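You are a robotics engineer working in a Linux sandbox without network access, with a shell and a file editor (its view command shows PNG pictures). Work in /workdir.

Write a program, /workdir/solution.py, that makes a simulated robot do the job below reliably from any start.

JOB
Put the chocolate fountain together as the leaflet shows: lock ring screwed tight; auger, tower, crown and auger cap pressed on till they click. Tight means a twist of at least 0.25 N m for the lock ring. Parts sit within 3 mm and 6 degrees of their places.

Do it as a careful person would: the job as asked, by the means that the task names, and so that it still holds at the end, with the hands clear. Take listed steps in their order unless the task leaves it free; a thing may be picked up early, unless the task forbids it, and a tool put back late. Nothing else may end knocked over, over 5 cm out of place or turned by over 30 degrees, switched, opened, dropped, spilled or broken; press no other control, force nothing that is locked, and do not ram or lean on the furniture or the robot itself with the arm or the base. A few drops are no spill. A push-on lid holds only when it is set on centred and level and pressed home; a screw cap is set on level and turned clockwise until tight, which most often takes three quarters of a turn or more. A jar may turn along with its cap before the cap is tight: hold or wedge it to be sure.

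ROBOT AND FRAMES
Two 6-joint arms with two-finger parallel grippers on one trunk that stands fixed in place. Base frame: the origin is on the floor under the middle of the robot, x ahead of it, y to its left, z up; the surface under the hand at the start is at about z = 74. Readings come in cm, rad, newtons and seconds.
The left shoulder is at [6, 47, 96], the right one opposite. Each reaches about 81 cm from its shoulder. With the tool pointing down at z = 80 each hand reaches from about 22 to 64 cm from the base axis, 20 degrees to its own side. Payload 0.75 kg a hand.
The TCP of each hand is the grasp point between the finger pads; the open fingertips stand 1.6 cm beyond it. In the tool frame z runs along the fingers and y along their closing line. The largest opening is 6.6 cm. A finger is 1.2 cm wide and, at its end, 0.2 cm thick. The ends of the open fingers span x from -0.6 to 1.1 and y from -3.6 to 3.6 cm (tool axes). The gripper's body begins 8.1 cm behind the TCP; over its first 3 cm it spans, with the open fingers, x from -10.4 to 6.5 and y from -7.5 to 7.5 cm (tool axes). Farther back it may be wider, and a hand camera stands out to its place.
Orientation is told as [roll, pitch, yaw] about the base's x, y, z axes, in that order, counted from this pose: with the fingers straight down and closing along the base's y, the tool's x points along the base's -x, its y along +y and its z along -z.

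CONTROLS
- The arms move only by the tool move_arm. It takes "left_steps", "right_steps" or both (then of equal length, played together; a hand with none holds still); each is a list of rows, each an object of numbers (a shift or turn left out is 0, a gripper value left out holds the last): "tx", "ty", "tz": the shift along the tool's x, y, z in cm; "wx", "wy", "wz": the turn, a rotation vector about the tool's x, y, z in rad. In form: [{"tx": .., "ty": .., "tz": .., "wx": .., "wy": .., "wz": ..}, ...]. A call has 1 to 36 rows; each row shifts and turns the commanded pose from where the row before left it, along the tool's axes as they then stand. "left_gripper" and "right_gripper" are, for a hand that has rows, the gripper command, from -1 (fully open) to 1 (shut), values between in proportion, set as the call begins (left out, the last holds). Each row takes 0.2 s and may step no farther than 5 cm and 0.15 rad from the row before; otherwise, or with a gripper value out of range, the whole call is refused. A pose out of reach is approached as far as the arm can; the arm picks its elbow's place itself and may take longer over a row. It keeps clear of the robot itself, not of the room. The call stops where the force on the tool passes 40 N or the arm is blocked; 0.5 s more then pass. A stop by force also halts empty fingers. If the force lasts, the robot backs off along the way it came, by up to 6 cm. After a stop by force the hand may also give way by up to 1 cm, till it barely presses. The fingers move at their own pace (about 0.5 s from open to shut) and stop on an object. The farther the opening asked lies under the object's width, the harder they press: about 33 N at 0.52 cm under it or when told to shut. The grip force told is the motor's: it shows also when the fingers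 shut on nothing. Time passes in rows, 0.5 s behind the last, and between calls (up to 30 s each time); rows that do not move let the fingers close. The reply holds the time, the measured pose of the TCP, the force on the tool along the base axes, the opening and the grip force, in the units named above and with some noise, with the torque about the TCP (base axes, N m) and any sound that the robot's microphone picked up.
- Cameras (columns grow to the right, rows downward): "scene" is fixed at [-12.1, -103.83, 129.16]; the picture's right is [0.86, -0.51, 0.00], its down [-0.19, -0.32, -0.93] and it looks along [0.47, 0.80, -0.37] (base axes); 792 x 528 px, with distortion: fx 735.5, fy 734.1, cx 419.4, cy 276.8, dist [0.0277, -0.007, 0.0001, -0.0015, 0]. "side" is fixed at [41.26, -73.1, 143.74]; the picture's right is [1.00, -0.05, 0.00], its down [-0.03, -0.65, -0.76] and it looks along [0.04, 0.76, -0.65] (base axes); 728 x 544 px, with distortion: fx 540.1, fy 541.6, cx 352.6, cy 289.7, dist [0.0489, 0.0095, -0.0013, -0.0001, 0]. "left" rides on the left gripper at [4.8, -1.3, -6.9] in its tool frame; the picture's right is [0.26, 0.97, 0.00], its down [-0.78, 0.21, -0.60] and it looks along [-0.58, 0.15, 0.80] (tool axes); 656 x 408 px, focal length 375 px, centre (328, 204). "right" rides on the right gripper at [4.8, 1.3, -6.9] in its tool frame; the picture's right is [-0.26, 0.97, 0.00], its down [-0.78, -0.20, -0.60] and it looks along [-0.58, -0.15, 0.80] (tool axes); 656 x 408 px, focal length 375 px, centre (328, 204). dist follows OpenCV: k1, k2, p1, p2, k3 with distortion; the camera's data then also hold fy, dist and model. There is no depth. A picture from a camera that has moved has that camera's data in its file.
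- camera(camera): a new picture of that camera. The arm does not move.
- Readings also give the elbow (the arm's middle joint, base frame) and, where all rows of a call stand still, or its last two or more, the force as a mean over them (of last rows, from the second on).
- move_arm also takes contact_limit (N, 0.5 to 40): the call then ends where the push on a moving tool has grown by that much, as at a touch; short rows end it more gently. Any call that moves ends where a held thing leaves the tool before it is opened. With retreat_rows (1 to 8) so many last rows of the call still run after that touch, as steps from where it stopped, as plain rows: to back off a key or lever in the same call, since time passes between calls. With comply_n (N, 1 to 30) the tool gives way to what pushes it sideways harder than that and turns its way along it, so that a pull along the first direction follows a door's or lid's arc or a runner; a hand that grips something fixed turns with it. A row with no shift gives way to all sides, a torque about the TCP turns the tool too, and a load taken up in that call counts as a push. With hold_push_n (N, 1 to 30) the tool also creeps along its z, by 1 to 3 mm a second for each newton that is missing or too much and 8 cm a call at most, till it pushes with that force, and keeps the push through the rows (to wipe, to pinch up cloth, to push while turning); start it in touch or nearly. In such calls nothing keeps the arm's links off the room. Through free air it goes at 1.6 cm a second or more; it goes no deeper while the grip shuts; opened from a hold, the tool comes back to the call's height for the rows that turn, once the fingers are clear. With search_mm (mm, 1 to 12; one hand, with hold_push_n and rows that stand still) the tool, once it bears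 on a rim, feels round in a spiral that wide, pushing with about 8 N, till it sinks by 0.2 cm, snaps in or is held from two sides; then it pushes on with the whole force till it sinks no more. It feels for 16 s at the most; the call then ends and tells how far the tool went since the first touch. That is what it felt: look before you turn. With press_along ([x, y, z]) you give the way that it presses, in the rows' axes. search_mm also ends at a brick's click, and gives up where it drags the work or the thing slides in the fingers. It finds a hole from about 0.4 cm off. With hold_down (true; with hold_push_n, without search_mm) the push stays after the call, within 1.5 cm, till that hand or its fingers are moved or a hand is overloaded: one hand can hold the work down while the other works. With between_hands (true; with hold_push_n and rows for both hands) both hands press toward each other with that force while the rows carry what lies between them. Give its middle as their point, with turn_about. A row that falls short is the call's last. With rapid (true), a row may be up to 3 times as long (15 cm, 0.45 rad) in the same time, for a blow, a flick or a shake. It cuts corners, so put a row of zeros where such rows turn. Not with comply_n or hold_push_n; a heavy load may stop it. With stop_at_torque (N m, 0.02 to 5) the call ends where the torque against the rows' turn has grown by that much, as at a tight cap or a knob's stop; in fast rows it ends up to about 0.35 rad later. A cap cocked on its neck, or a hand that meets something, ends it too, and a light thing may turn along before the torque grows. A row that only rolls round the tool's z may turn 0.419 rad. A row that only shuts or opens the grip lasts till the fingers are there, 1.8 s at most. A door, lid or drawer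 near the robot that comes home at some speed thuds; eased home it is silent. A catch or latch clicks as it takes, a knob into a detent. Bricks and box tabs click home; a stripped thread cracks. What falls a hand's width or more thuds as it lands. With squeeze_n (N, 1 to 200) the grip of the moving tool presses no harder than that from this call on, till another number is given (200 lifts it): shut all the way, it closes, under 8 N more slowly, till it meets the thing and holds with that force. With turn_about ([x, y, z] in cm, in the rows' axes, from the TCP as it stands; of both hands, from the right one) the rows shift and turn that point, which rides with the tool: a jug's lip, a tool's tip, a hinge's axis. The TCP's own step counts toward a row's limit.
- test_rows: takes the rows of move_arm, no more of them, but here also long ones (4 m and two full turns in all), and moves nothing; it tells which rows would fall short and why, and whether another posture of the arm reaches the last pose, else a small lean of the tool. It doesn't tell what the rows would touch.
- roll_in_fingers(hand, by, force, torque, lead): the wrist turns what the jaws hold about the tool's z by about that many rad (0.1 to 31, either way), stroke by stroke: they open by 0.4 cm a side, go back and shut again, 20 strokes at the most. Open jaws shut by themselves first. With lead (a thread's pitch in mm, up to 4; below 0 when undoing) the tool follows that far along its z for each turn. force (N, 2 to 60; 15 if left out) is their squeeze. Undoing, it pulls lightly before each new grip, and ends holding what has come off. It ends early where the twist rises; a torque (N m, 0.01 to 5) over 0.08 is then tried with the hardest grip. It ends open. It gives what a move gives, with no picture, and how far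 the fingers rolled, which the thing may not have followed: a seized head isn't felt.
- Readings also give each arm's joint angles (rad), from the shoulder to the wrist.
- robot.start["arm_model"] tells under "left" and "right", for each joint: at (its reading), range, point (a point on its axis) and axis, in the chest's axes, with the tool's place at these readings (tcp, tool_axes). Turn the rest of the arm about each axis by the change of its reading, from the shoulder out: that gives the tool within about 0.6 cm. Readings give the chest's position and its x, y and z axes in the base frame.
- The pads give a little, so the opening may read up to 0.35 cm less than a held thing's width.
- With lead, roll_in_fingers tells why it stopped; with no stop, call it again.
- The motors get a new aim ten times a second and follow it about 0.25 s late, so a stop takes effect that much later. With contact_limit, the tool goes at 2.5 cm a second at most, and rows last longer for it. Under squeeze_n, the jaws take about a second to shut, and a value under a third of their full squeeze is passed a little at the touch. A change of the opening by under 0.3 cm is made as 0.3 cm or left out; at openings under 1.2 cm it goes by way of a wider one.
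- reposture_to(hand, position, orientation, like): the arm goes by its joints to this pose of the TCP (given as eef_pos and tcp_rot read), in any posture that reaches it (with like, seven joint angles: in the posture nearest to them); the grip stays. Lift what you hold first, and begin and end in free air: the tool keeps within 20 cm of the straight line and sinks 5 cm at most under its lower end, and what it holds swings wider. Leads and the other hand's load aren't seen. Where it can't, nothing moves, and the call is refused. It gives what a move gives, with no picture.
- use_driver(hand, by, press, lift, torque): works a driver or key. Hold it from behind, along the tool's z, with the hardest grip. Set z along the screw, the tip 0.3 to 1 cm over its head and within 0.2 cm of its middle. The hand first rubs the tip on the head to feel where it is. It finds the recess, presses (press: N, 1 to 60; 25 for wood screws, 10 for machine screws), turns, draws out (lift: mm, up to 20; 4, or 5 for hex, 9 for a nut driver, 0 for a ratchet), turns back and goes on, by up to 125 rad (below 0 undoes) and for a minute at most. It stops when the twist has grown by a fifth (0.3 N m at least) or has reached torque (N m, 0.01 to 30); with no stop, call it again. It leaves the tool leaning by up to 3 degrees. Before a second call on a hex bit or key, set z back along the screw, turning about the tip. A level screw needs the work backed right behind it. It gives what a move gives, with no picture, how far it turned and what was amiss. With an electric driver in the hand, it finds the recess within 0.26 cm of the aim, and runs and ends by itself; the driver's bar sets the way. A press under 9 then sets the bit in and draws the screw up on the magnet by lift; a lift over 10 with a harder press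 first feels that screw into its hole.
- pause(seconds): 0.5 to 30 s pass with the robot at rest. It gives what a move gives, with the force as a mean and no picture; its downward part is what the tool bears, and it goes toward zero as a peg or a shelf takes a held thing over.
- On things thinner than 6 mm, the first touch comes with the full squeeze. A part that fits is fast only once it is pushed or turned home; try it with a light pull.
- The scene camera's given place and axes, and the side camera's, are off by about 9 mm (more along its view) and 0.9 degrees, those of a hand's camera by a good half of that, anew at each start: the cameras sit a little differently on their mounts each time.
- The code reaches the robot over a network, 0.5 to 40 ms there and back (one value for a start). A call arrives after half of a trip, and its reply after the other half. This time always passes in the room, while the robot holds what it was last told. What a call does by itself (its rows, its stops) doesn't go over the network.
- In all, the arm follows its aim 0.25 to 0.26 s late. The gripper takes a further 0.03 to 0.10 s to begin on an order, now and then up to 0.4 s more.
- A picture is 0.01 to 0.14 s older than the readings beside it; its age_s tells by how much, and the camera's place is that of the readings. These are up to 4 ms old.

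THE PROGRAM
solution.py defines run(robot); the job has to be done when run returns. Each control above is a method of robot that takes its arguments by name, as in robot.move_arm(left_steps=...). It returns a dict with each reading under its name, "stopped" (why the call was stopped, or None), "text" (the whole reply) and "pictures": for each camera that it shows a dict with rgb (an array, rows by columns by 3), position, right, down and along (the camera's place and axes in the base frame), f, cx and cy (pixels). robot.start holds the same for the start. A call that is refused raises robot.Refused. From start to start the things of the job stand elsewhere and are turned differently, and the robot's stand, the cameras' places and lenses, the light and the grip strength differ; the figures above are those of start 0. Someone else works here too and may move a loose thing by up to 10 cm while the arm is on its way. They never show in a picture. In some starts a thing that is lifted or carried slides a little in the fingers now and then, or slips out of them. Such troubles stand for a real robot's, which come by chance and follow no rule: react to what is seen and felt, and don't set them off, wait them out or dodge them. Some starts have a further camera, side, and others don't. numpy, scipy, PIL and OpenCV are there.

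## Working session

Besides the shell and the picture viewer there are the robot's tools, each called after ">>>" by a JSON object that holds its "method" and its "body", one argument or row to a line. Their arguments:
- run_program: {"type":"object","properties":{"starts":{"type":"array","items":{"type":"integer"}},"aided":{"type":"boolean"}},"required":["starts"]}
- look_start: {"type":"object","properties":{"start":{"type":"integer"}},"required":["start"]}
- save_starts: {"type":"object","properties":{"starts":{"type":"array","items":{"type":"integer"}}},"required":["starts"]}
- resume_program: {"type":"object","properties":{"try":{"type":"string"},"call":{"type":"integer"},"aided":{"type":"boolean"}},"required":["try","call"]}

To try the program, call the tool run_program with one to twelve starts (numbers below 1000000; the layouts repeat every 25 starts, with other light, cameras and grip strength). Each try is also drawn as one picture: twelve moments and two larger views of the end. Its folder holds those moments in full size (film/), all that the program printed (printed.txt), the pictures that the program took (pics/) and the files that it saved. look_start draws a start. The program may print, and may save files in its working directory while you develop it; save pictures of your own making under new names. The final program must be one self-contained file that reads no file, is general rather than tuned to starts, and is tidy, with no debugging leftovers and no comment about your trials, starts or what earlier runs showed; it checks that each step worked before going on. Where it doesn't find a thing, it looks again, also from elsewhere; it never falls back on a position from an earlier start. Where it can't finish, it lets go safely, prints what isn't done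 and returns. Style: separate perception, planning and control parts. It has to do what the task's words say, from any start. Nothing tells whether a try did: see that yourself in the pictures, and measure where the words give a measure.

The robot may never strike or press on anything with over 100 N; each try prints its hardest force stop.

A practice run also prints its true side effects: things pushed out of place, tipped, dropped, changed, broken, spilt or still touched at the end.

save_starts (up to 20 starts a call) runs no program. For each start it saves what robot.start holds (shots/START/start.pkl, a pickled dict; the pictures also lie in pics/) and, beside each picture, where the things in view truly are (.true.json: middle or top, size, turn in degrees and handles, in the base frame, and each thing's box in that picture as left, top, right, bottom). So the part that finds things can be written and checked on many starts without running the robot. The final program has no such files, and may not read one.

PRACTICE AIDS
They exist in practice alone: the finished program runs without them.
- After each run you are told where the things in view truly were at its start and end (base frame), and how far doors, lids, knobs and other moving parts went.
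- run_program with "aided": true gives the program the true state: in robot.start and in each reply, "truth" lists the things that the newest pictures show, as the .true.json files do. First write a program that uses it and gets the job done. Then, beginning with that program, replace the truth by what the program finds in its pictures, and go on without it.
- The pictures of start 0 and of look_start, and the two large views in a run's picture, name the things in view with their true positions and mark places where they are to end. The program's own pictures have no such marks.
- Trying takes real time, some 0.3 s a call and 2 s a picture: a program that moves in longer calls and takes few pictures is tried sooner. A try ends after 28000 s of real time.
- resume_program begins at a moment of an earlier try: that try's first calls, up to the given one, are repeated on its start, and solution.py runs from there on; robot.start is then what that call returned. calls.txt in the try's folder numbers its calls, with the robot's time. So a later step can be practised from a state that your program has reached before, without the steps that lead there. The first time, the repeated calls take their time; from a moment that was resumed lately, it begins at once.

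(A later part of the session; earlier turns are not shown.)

>>> {"method": "run_program", "body": {
  "starts": [131,132,133,134,135,136,137,138,139,141,153,167]
}}

```text
start 131: the program ran to its end; ended at 667 s after 651 calls; force stops 0; side effects: none; picture: runs/077_start131/film.png
truly, at the start (base frame, cm): fountain base middle [47.0, 7.0, 79.0], turned -136.0 degrees; fountain basin middle [36.9, 31.9, 76.0], turned 83.0 degrees; sealing ring middle [71.8, 35.3, 74.4], turned -30.0 degrees; large tier middle [30.8, -19.3, 75.8], turned 10.0 degrees; medium tier middle [58.1, -12.7, 75.5], turned -3.0 degrees; small tier middle [31.9, -35.5, 75.3], turned 80.0 degrees; lock ring middle [52.6, 23.8, 74.7], turned -146.0 degrees; auger middle [52.9, 45.7, 82.8], turned 80.0 degrees; fountain tower middle [49.1, -33.0, 76.2], turned 28.0 degrees; fountain crown middle [62.8, -26.1, 75.3], turned 66.0 degrees; auger cap middle [61.7, 35.2, 74.9], turned 45.0 degrees; auger block middle [52.9, 45.7, 74.9], turned -100.0 degrees; basket slat middle [43.5, -45.7, 76.4], turned 0.0 degrees
truly, at the end (base frame, cm): fountain base middle [46.9, 7.1, 79.0], turned -133.0 degrees; fountain basin middle [47.0, 7.1, 82.2], turned 78.0 degrees; sealing ring middle [47.0, 7.1, 81.0], turned -48.0 degrees; large tier middle [46.9, 7.2, 86.5], turned -102.0 degrees; medium tier middle [46.9, 7.2, 90.2], turned 19.0 degrees; small tier middle [47.0, 7.1, 93.7], turned -119.0 degrees; lock ring middle [46.9, 7.1, 82.1], turned -149.0 degrees; auger middle [46.9, 7.1, 90.9], turned 36.0 degrees; fountain tower middle [46.9, 7.1, 89.6], turned -131.0 degrees; fountain crown middle [46.9, 7.1, 96.7], turned 102.0 degrees; auger cap middle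 [46.9, 7.1, 99.1], turned 16.0 degrees; basket slat middle [43.5, -45.7, 76.4], turned 0.0 degrees; basket slat middle [43.5, -48.9, 76.4], turned 0.0 degrees; basket slat middle [43.5, -52.1, 76.4], turned 0.0 degrees; slat block middle [43.5, -50.5, 74.9], turned -90.0 degrees; basket slat middle [43.5, -55.3, 76.4], turned 0.0 degrees
The fountain is put together.

start 132: the program ran to its end; ended at 672 s after 666 calls; force stops 0; side effects: none; picture: runs/077_start132/film.png
truly, at the start (base frame, cm): fountain base middle [42.2, 5.5, 79.0], turned 175.0 degrees; fountain basin middle [38.0, 26.1, 76.0], turned 92.0 degrees; sealing ring middle [56.7, 9.6, 74.4], turned -48.0 degrees; large tier middle [36.4, -17.1, 75.8], turned 62.0 degrees; medium tier middle [54.3, -15.0, 75.5], turned -18.0 degrees; small tier middle [68.7, -25.1, 75.3], turned 151.0 degrees; lock ring middle [35.3, 41.1, 74.7], turned -176.0 degrees; auger middle [46.9, 45.0, 82.8], turned 64.0 degrees; fountain tower middle [39.8, -38.6, 76.2], turned 7.0 degrees; fountain crown middle [56.4, -0.2, 75.3], turned -61.0 degrees; auger cap middle [59.9, 40.3, 74.9], turned -166.0 degrees
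truly, at the end (base frame, cm): fountain base middle [42.2, 5.5, 79.0], turned 176.0 degrees; fountain basin middle [42.3, 5.5, 82.2], turned 69.0 degrees; sealing ring middle [42.2, 5.4, 81.0], turned -9.0 degrees; large tier middle [42.2, 5.5, 86.5], turned -156.0 degrees; medium tier middle [42.2, 5.5, 90.2], turned 6.0 degrees; small tier middle [42.2, 5.5, 93.7], turned -171.0 degrees; lock ring middle [42.2, 5.5, 82.1], turned 130.0 degrees; auger middle [42.2, 5.5, 90.9], turned 13.0 degrees; fountain tower middle [42.2, 5.5, 89.6], turned -108.0 degrees; fountain crown middle [42.2, 5.5, 96.7], turned -81.0 degrees; auger cap middle [42.2, 5.5, 99.1], turned 149.0 degrees; basket slat middle [43.5, -45.7, 76.4], turned 0.0 degrees; basket slat middle [43.5, -48.9, 76.4], turned 0.0 degrees; basket slat middle [43.5, -52.1, 76.4], turned 0.0 degrees; slat block middle [43.5, -50.5, 74.9], turned -90.0 degrees; basket slat middle [43.5, -55.3, 76.4], turned 0.0 degrees
large tier: the large tier is not where it was
The fountain is put together.

start 133: the program ran to its end; ended at 716 s after 703 calls; force stops 0; side effects: none; picture: runs/077_start133/film.png
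truly, at the start (base frame, cm): fountain base middle [52.5, 6.1, 79.0], turned 165.0 degrees; fountain basin middle [35.7, 43.6, 76.0], turned 105.0 degrees; sealing ring middle [32.7, 0.5, 74.4], turned 149.0 degrees; large tier middle [36.9, -13.6, 75.8], turned 177.0 degrees; medium tier middle [54.4, -13.8, 75.5], turned 35.0 degrees; small tier middle [32.8, -30.7, 75.3], turned -126.0 degrees; lock ring middle [38.0, 9.9, 74.7], turned 28.0 degrees; auger middle [51.0, 40.6, 82.8], turned 88.0 degrees; fountain tower middle [65.4, -32.3, 76.2], turned -47.0 degrees; fountain crown middle [49.3, -27.0, 75.3], turned -135.0 degrees; auger cap middle [55.8, 26.1, 74.9], turned -54.0 degrees; basket slat middle [43.5, -45.7, 76.4], turned 0.0 degrees; auger block middle [51.0, 40.6, 74.9], turned -92.0 degrees; basket slat middle [43.5, -48.9, 76.4], turned 0.0 degrees
truly, at the end (base frame, cm): fountain base middle [52.6, 5.9, 79.0], turned 164.0 degrees; fountain basin middle [52.6, 5.8, 82.2], turned 71.0 degrees; sealing ring middle [52.6, 5.9, 81.0], turned 161.0 degrees; large tier middle [52.6, 6.0, 86.5], turned 166.0 degrees; medium tier middle [52.6, 5.9, 90.2], turned 55.0 degrees; small tier middle [52.6, 5.9, 93.7], turned 12.0 degrees; lock ring middle [52.6, 5.9, 82.1], turned 26.0 degrees; auger middle [52.6, 5.9, 90.9], turned 59.0 degrees; fountain tower middle [52.6, 5.9, 89.6], turned -140.0 degrees; fountain crown middle [52.6, 5.9, 96.7], turned -117.0 degrees; auger cap middle [52.6, 5.9, 99.1], turned -68.0 degrees; basket slat middle [43.5, -45.7, 76.4], turned 0.0 degrees; basket slat middle [43.5, -48.9, 76.4], turned 0.0 degrees; basket slat middle [43.5, -52.1, 76.4], turned 0.0 degrees; slat block middle [43.5, -50.5, 74.9],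 turned -90.0 degrees; basket slat middle [43.5, -55.3, 76.4], turned 0.0 degrees
basin: the basin is not where it was
The fountain is put together.

start 134: the program ran to its end; ended at 637 s after 633 calls; force stops 0; side effects: none; picture: runs/077_start134/film.png
truly, at the start (base frame, cm): fountain base middle [37.4, 6.7, 79.0], turned 160.0 degrees; fountain basin middle [37.1, 28.0, 76.0], turned 86.0 degrees; sealing ring middle [53.6, 18.4, 74.4], turned -156.0 degrees; large tier middle [35.3, -15.9, 75.8], turned 78.0 degrees; medium tier middle [55.3, 0.2, 75.5], turned 1.0 degrees; small tier middle [36.5, -37.3, 75.3], turned 94.0 degrees; lock ring middle [69.5, 30.6, 74.7], turned 72.0 degrees; auger middle [61.9, 40.9, 82.8], turned 77.0 degrees; fountain tower middle [58.5, -35.7, 76.2], turned 15.0 degrees; fountain crown middle [55.6, -21.7, 75.3], turned -104.0 degrees; auger cap middle [43.7, 47.9, 74.9], turned 20.0 degrees; auger block middle [61.9, 40.9, 74.9], turned -103.0 degrees
truly, at the end (base frame, cm): fountain base middle [37.4, 6.7, 79.0], turned 159.0 degrees; fountain basin middle [37.4, 6.8, 82.2], turned 70.0 degrees; sealing ring middle [37.4, 6.8, 81.0], turned -178.0 degrees; large tier middle [37.4, 6.7, 86.5], turned 63.0 degrees; medium tier middle [37.4, 6.7, 90.2], turned 2.0 degrees; small tier middle [37.4, 6.7, 93.7], turned -113.0 degrees; lock ring middle [37.4, 6.7, 82.1], turned -2.0 degrees; auger middle [37.4, 6.7, 90.9], turned 41.0 degrees; fountain tower middle [37.4, 6.7, 89.6], turned -132.0 degrees; fountain crown middle [37.4, 6.7, 96.7], turned -71.0 degrees; auger cap middle [37.4, 6.7, 99.1], turned -27.0 degrees; basket slat middle [43.5, -45.7, 76.4], turned 0.0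 degrees; basket slat middle [43.5, -48.9, 76.4], turned 0.0 degrees; basket slat middle [43.5, -52.1, 76.4], turned 0.0 degrees; slat block middle [43.5, -50.5, 74.9], turned -90.0 degrees; basket slat middle [43.5, -55.3, 76.4], turned 0.0 degrees
The fountain is put together.

start 135: the program ran to its end; ended at 664 s after 637 calls; force stops 0; side effects: none; picture: runs/077_start135/film.png
truly, at the start (base frame, cm): fountain base middle [35.3, 7.7, 79.0], turned 136.0 degrees; fountain basin middle [36.5, 31.8, 76.0], turned 179.0 degrees; sealing ring middle [51.1, 14.2, 74.4], turned -135.0 degrees; large tier middle [35.2, -13.4, 75.8], turned 96.0 degrees; medium tier middle [56.6, -10.6, 75.5], turned 174.0 degrees; small tier middle [36.4, -35.0, 75.3], turned -137.0 degrees; lock ring middle [53.5, 3.5, 74.7], turned -149.0 degrees; auger middle [55.4, 39.4, 82.8], turned 90.0 degrees; fountain tower middle [55.0, -34.2, 76.2], turned 78.0 degrees; fountain crown middle [67.4, -26.4, 75.3], turned -133.0 degrees; auger cap middle [60.1, 12.0, 74.9], turned -177.0 degrees; auger block middle [55.4, 39.4, 74.9], turned -90.0 degrees; basket slat middle [43.5, -45.7, 76.4], turned 0.0 degrees
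truly, at the end (base frame, cm): fountain base middle [35.3, 7.8, 79.0], turned 138.0 degrees; fountain basin middle [35.4, 7.8, 82.2], turned 158.0 degrees; sealing ring middle [35.4, 7.8, 81.0], turned -82.0 degrees; large tier middle [35.3, 7.7, 86.5], turned 83.0 degrees; medium tier middle [35.3, 7.8, 90.2], turned -155.0 degrees; small tier middle [35.3, 7.8, 93.7], turned -90.0 degrees; lock ring middle [35.3, 7.8, 82.1], turned -120.0 degrees; auger middle [35.3, 7.8, 90.9], turned 50.0 degrees; fountain tower middle [35.3, 7.8, 89.6], turned -117.0 degrees; fountain crown middle [35.3, 7.8, 96.7], turned -86.0 degrees; auger cap middle [35.3, 7.8, 99.1], turned 155.0 degrees; basket slat middle [43.5, -45.7, 76.4], turned 0.0 degrees; basket slat middle [43.5, -48.9, 76.4], turned 0.0 degrees; basket slat middle [43.5, -52.1, 76.4], turned 0.0 degrees; slat block middle [43.5, -50.5, 74.9], turned -90.0 degrees; basket slat middle [43.5, -55.3, 76.4], turned 0.0 degrees
The fountain is put together.

start 136: the program ran to its end; ended at 770 s after 791 calls; force stops 0; side effects: none; picture: runs/077_start136/film.png
truly, at the start (base frame, cm): fountain base middle [53.0, 0.8, 79.0], turned 2.0 degrees; fountain basin middle [36.6, 33.7, 76.0], turned -174.0 degrees; sealing ring middle [32.3, 14.4, 74.4], turned 178.0 degrees; large tier middle [34.7, 1.6, 75.8], turned 82.0 degrees; medium tier middle [50.6, -16.2, 75.5], turned -70.0 degrees; small tier middle [42.7, -34.5, 75.3], turned 161.0 degrees; lock ring middle [51.2, 26.1, 74.7], turned -26.0 degrees; auger middle [53.2, 34.3, 82.8], turned 86.0 degrees; fountain tower middle [36.0, -20.9, 76.2], turned -112.0 degrees; fountain crown middle [59.0, -31.8, 75.3], turned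 166.0 degrees; auger cap middle [53.9, 12.0, 74.9], turned -154.0 degrees; basket slat middle [43.5, -45.7, 76.4], turned 0.0 degrees; auger block middle [53.2, 34.3, 74.9], turned -94.0 degrees; basket slat middle [43.5, -48.9, 76.4], turned 0.0 degrees
truly, at the end (base frame, cm): fountain base middle [52.9, 1.1, 79.0], turned -1.0 degrees; fountain basin middle [53.0, 1.1, 82.2], turned 168.0 degrees; sealing ring middle [52.9, 1.1, 81.0], turned -124.0 degrees; large tier middle [53.0, 1.1, 86.5], turned 53.0 degrees; medium tier middle [53.0, 1.1, 90.2], turned -53.0 degrees; small tier middle [53.0, 1.1, 93.7], turned -151.0 degrees; lock ring middle [52.9, 1.1, 82.1], turned -104.0 degrees; auger middle [52.9, 1.1, 90.9], turned 57.0 degrees; fountain tower middle [52.9, 1.1, 89.6], turned -124.0 degrees; fountain crown middle [52.9, 1.1, 96.7], turned -147.0 degrees; auger cap middle [52.9, 1.1, 99.1], turned -110.0 degrees; basket slat middle [43.5, -45.7, 76.4], turned 0.0 degrees; basket slat middle [43.5, -48.9, 76.4], turned 0.0 degrees; basket slat middle [43.5, -52.1, 76.4], turned 0.0 degrees; slat block middle [43.5, -50.5, 74.9], turned -90.0 degrees; basket slat middle [43.5, -55.3, 76.4], turned 0.0 degrees
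lock ring: the lock ring has slipped out of the fingers
The fountain is put together.

start 137: the program ran to its end; ended at 747 s after 697 calls; force stops 0; side effects: none; picture: runs/077_start137/film.png
truly, at the start (base frame, cm): fountain base middle [43.9, 13.8, 79.0], turned 79.0 degrees; fountain basin middle [36.7, 33.7, 76.0], turned 95.0 degrees; sealing ring middle [57.5, 24.7, 74.4], turned -82.0 degrees; large tier middle [34.5, -8.3, 75.8], turned 81.0 degrees; medium tier middle [54.8, -11.3, 75.5], turned -12.0 degrees; small tier middle [32.7, -33.5, 75.3], turned 95.0 degrees; lock ring middle [59.2, 6.9, 74.7], turned -48.0 degrees; auger middle [64.6, 32.4, 82.8], turned 102.0 degrees; fountain tower middle [64.4, -27.0, 76.2], turned 170.0 degrees; fountain crown middle [42.5, -27.9, 75.3], turned -128.0 degrees; auger cap middle [51.5, 27.0, 74.9], turned -155.0 degrees; auger block middle [64.6, 32.4, 74.9], turned -78.0 degrees; basket slat middle [43.5, -45.7, 76.4], turned 0.0 degrees; basket slat middle [43.5, -48.9, 76.4], turned 0.0 degrees
truly, at the end (base frame, cm): fountain base middle [43.9, 13.8, 79.0], turned 79.0 degrees; fountain basin middle [43.9, 13.8, 82.2], turned 89.0 degrees; sealing ring middle [43.9, 13.8, 81.0], turned -120.0 degrees; large tier middle [43.8, 13.8, 86.5], turned 45.0 degrees; medium tier middle [43.8, 13.8, 90.2], turned 18.0 degrees; small tier middle [43.9, 13.8, 93.7], turned -117.0 degrees; lock ring middle [43.9, 13.8, 82.1], turned -38.0 degrees; auger middle [43.9, 13.8, 90.9], turned 77.0 degrees; fountain tower middle [43.9, 13.8, 89.6], turned -123.0 degrees; fountain crown middle [43.9, 13.8, 96.7], turned -102.0 degrees; auger cap middle [43.9, 13.8, 99.1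], turned -122.0 degrees; basket slat middle [43.5, -45.7, 76.4], turned 0.0 degrees; basket slat middle [43.5, -48.9, 76.4], turned 0.0 degrees; basket slat middle [43.5, -52.1, 76.4], turned 0.0 degrees; slat block middle [43.5, -50.5, 74.9], turned -90.0 degrees; basket slat middle [43.5, -55.3, 76.4], turned 0.0 degrees
sealing ring: the sealing ring has slipped out of the fingers
large tier: the large tier is not home
The fountain is put together.

start 138: the program ran to its end; ended at 681 s after 653 calls; force stops 0; side effects: none; picture: runs/077_start138/film.png
truly, at the start (base frame, cm): fountain base middle [42.1, 5.6, 79.0], turned 57.0 degrees; fountain basin middle [36.7, 32.6, 76.0], turned -96.0 degrees; sealing ring middle [62.9, 44.7, 74.4], turned 74.0 degrees; large tier middle [34.5, -14.8, 75.8], turned 90.0 degrees; medium tier middle [50.3, -13.9, 75.5], turned 91.0 degrees; small tier middle [36.1, -32.6, 75.3], turned -157.0 degrees; lock ring middle [70.9, 33.3, 74.7], turned 150.0 degrees; auger middle [54.4, 34.8, 82.8], turned 111.0 degrees; fountain tower middle [52.1, -26.6, 76.2], turned 134.0 degrees; fountain crown middle [62.7, -39.0, 75.3], turned -99.0 degrees; auger cap middle [46.8, 49.4, 74.9], turned 60.0 degrees; auger block middle [54.4, 34.8, 74.9], turned -69.0 degrees
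truly, at the end (base frame, cm): fountain base middle [42.1, 5.7, 79.0], turned 57.0 degrees; fountain basin middle [42.2, 5.8, 82.2], turned -121.0 degrees; sealing ring middle [42.1, 5.8, 81.0], turned 15.0 degrees; large tier middle [42.1, 5.8, 86.5], turned 56.0 degrees; medium tier middle [42.1, 5.8, 90.2], turned 104.0 degrees; small tier middle [42.2, 5.8, 93.7], turned -144.0 degrees; lock ring middle [42.1, 5.7, 82.1], turned 109.0 degrees; auger middle [42.1, 5.7, 90.9], turned 75.0 degrees; fountain tower middle [42.1, 5.7, 89.6], turned -120.0 degrees; fountain crown middle [42.1, 5.7, 96.7], turned 17.0 degrees; auger cap middle [42.1, 5.7, 99.1], turned 9.0 degrees; basket slat middle [43.5, -45.7, 76.4], turned 0.0 degrees; basket slat middle [43.5, -48.9, 76.4], turned 0.0 degrees; basket slat middle [43.5, -52.1, 76.4], turned 0.0 degrees; slat block middle [43.5, -50.5, 74.9], turned -90.0 degrees; basket slat middle [43.5, -55.3, 76.4], turned 0.0 degrees
basin: the left hand has lost its load
The fountain is put together.

start 139: the program ran to its end; ended at 684 s after 671 calls; force stops 0; side effects: none; picture: runs/077_start139/film.png
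truly, at the start (base frame, cm): fountain base middle [41.1, 5.9, 79.0], turned -172.0 degrees; fountain basin middle [36.6, 31.5, 76.0], turned 82.0 degrees; sealing ring middle [31.1, 49.3, 74.4], turned -9.0 degrees; large tier middle [35.5, -12.3, 75.8], turned 88.0 degrees; medium tier middle [53.2, -14.4, 75.5], turned -121.0 degrees; small tier middle [34.7, -28.1, 75.3], turned 108.0 degrees; lock ring middle [53.4, 22.8, 74.7], turned -97.0 degrees; auger middle [60.3, 37.2, 82.8], turned 75.0 degrees; fountain tower middle [36.0, -38.8, 76.2], turned -163.0 degrees; fountain crown middle [53.9, -31.3, 75.3], turned 16.0 degrees; auger cap middle [51.3, 39.1, 74.9], turned -39.0 degrees
truly, at the end (base frame, cm): fountain base middle [40.9, 6.0, 79.0], turned -175.0 degrees; fountain basin middle [40.8, 6.0, 82.2], turned 55.0 degrees; sealing ring middle [40.9, 6.0, 81.0], turned -62.0 degrees; large tier middle [40.8, 6.1, 86.5], turned 70.0 degrees; medium tier middle [40.9, 6.1, 90.2], turned -93.0 degrees; small tier middle [40.9, 6.1, 93.7], turned 105.0 degrees; lock ring middle [40.9, 6.0, 82.1], turned -135.0 degrees; auger middle [40.9, 6.0, 90.9], turned 37.0 degrees; fountain tower middle [40.9, 6.0, 89.6], turned -129.0 degrees; fountain crown middle [40.9, 6.0, 96.7], turned 67.0 degrees; auger cap middle [40.9, 6.0, 99.1], turned -83.0 degrees; basket slat middle [43.5, -45.7, 76.4], turned 0.0 degrees; basket slat middle [43.5, -48.9, 76.4], turned 0.0 degrees; basket slat middle [43.5, -52.1, 76.4], turned 0.0 degrees; slat block middle [43.5, -50.5, 74.9], turned -90.0 degrees; basket slat middle [43.5, -55.3, 76.4], turned 0.0 degrees
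The fountain is put together.

start 141: the program ran to its end; ended at 688 s after 674 calls; force stops 0; side effects: none; picture: runs/077_start141/film.png
truly, at the start (base frame, cm): fountain base middle [50.8, 8.5, 79.0], turned 7.0 degrees; fountain basin middle [37.0, 31.0, 76.0], turned 80.0 degrees; sealing ring middle [51.9, 33.0, 74.4], turned -147.0 degrees; large tier middle [34.0, -16.0, 75.8], turned 99.0 degrees; medium tier middle [51.0, -9.3, 75.5], turned 9.0 degrees; small tier middle [38.1, -36.2, 75.3], turned -11.0 degrees; lock ring middle [56.8, 41.7, 74.7], turned -162.0 degrees; auger middle [47.7, 46.2, 82.8], turned 78.0 degrees; fountain tower middle [48.7, -30.7, 76.2], turned 89.0 degrees; fountain crown middle [35.9, -1.8, 75.3], turned 67.0 degrees; auger cap middle [32.4, 12.8, 74.9], turned -1.0 degrees
truly, at the end (base frame, cm): fountain base middle [50.7, 8.7, 79.0], turned 8.0 degrees; fountain basin middle [50.8, 8.8, 82.2], turned 63.0 degrees; large tier middle [50.7, 8.7, 86.5], turned 59.0 degrees; medium tier middle [50.7, 8.7, 90.2], turned 16.0 degrees; small tier middle [50.8, 8.7, 93.7], turned 145.0 degrees; lock ring middle [50.7, 8.7, 82.1], turned 62.0 degrees; auger middle [50.7, 8.7, 90.9], turned 37.0 degrees; fountain tower middle [50.7, 8.7, 89.6], turned -129.0 degrees; fountain crown middle [50.7, 8.7, 96.7], turned 87.0 degrees; auger cap middle [50.7, 8.7, 99.1], turned 33.0 degrees; basket slat middle [43.5, -45.7, 76.4], turned 0.0 degrees; basket slat middle [43.5, -48.9, 76.4], turned 0.0 degrees; basket slat middle [43.5, -52.1, 76.4], turned 0.0 degrees; slat block middle [43.5, -50.5, 74.9], turned -90.0 degrees; basket slat middle [43.5, -55.3, 76.4], turned 0.0 degrees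; auger block middle [47.7, 46.2, 74.9], turned -102.0 degrees
The fountain is put together.

start 153: the program ran to its end; ended at 649 s after 650 calls; force stops 0; side effects: none; picture: runs/077_start153/film.png
truly, at the start (base frame, cm): fountain base middle [46.3, 9.4, 79.0], turned -84.0 degrees; fountain basin middle [38.5, 28.0, 76.0], turned 90.0 degrees; sealing ring middle [59.3, 38.1, 74.4], turned -131.0 degrees; large tier middle [37.8, -15.6, 75.8], turned 70.0 degrees; medium tier middle [55.7, -8.1, 75.5], turned 0.0 degrees; small tier middle [36.9, -30.9, 75.3], turned -16.0 degrees; lock ring middle [59.0, 24.4, 74.7], turned 101.0 degrees; auger middle [39.4, 45.1, 82.8], turned 72.0 degrees; fountain tower middle [50.5, -30.5, 76.2], turned -176.0 degrees; fountain crown middle [72.3, -21.2, 75.3], turned 43.0 degrees; auger cap middle [48.1, 50.3, 74.9], turned 69.0 degrees; auger block middle [39.4, 45.1, 74.9], turned -108.0 degrees; fountain leaflet middle [78.6, 11.5, 87.3], turned -94.0 degrees
truly, at the end (base frame, cm): fountain base middle [46.3, 9.4, 79.0], turned -83.0 degrees; fountain basin middle [46.2, 9.4, 82.2], turned 84.0 degrees; sealing ring middle [46.3, 9.4, 81.0], turned -173.0 degrees; large tier middle [46.3, 9.4, 86.5], turned -149.0 degrees; medium tier middle [46.3, 9.5, 90.2], turned 12.0 degrees; small tier middle [46.3, 9.5, 93.7], turned 21.0 degrees; lock ring middle [46.3, 9.4, 82.1], turned 69.0 degrees; auger middle [46.3, 9.4, 90.9], turned 31.0 degrees; fountain tower middle [46.3, 9.4, 89.6], turned -120.0 degrees; fountain crown middle [46.3, 9.4, 96.7], turned 81.0 degrees; auger cap middle [46.3, 9.4, 99.1], turned 26.0 degrees; auger block middle [39.3, 45.2, 74.9],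 turned -107.0 degrees; basket slat middle [43.5, -45.7, 76.4], turned 0.0 degrees; basket slat middle [43.5, -48.9, 76.4], turned 0.0 degrees; basket slat middle [43.5, -52.1, 76.4], turned 0.0 degrees; slat block middle [43.5, -50.5, 74.9], turned -90.0 degrees
large tier: the large tier has slipped out of the fingers
small tier: the small tier is not where it was
The fountain is put together.

start 167: the program ran to its end; ended at 666 s after 655 calls; force stops 0; side effects: none; picture: runs/077_start167/film.png
truly, at the start (base frame, cm): fountain base middle [34.1, 8.0, 79.0], turned -10.0 degrees; fountain basin middle [36.8, 40.6, 76.0], turned -176.0 degrees; sealing ring middle [57.1, 30.1, 74.4], turned 104.0 degrees; large tier middle [39.1, -13.0, 75.8], turned 99.0 degrees; medium tier middle [52.7, 6.7, 75.5], turned 103.0 degrees; small tier middle [34.9, -29.1, 75.3], turned -113.0 degrees; lock ring middle [34.4, 24.3, 74.7], turned -76.0 degrees; auger middle [60.0, 43.4, 82.8], turned 54.0 degrees; fountain tower middle [52.1, -29.0, 76.2], turned -23.0 degrees; fountain crown middle [52.4, -14.3, 75.3], turned -93.0 degrees; auger cap middle [49.2, 43.8, 74.9], turned 102.0 degrees; auger block middle [60.0, 43.4, 74.9], turned -126.0 degrees
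truly, at the end (base frame, cm): fountain base middle [34.1, 8.1, 79.0], turned -9.0 degrees; fountain basin middle [34.1, 8.1, 82.2], turned 164.0 degrees; sealing ring middle [34.1, 8.1, 81.0], turned 69.0 degrees; large tier middle [34.0, 8.1, 86.5], turned 118.0 degrees; medium tier middle [34.1, 8.1, 90.2], turned 139.0 degrees; small tier middle [34.1, 8.1, 93.7], turned -96.0 degrees; lock ring middle [34.1, 8.1, 82.1], turned -23.0 degrees; auger middle [34.1, 8.1, 90.9], turned 11.0 degrees; fountain tower middle [34.1, 8.1, 89.6], turned -126.0 degrees; fountain crown middle [34.1, 8.1, 96.7], turned -64.0 degrees; auger cap middle [34.1, 8.1, 99.1], turned 58.0 degrees; basket slat middle [43.5, -40.7, 76.4], turned 0.0 degrees; basket slat middle [43.5, -43.9, 76.4], turned 0.0 degrees; basket slat middle [43.5, -47.1, 76.4], turned 0.0 degrees; basket slat middle [43.5, -50.3, 76.4], turned 0.0 degrees; slat block middle [43.5, -45.5, 74.9], turned -90.0 degrees
lock ring: the lock ring is not where it was
The fountain is put together.
```

```bash
cd /workdir; cmp solution.py dev/final_v13.py && cmp solution.py runs/077_start131/solution.py && echo "solution.py is the tested version"; grep -nE "open\(|pickle|imwrite|imread|truth|TODO|debug|trial|start [0-9]" solution.py; ls runs/077_start141/film; python - <<'E'
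import glob,cv2,numpy as np,os
ims=[]
for s in (131,132,133,134,135,136,137,138,139,141,153,167):
    fs=sorted(glob.glob(f'/workdir/runs/077_start{s}/film/*.png'))
    im=cv2.resize(cv2.imread(fs[11]),(400,260),interpolation=cv2.INTER_AREA)
    cv2.putText(im,str(s),(4,18),0,0.6,(0,255,255),2); ims.append(im)
fs=sorted(glob.glob('/workdir/runs/077_start141/pics/*right.png'),key=lambda f:int(os.path.basename(f).split('_')[0]))
for n in (135,215,290,325):
    f=min(fs,key=lambda f:abs(int(os.path.basename(f).split('_')[0])-n))
    im=cv2.resize(cv2.imread(f)[::-1,::-1].copy(),(400,260),interpolation=cv2.INTER_AREA)
    cv2.putText(im,'141 '+os.path.basename(f)[:-4],(4,18),0,0.6,(0,255,255),2); ims.append(im)
cv2.imwrite('/tmp/ends3.png',np.vstack([np.hstack(ims[i:i+4]) for i in (0,4,8,12)]))
E
```

```text
solution.py is the tested version
00_0s.png
01_23s.png
02_72s.png
03_104s.png
04_130s.png
05_163s.png
06_207s.png
07_281s.png
08_353s.png
09_459s.png
10_567s.png
11_688s.png
```

View /tmp/ends3.png

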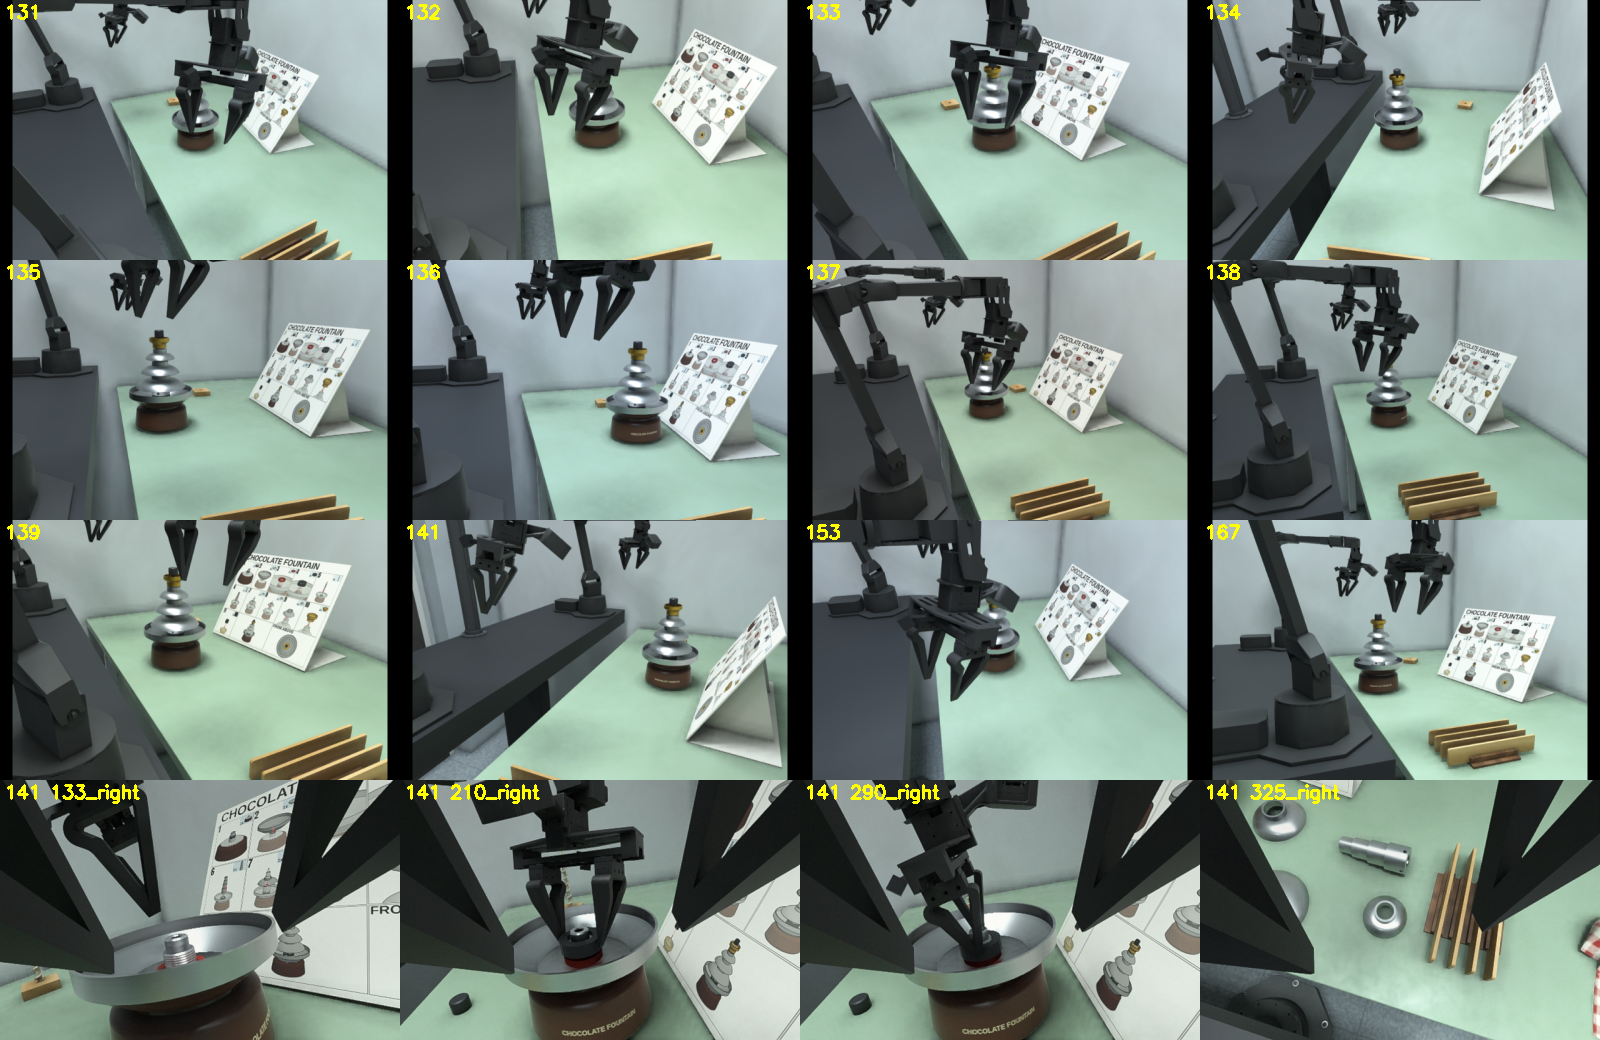

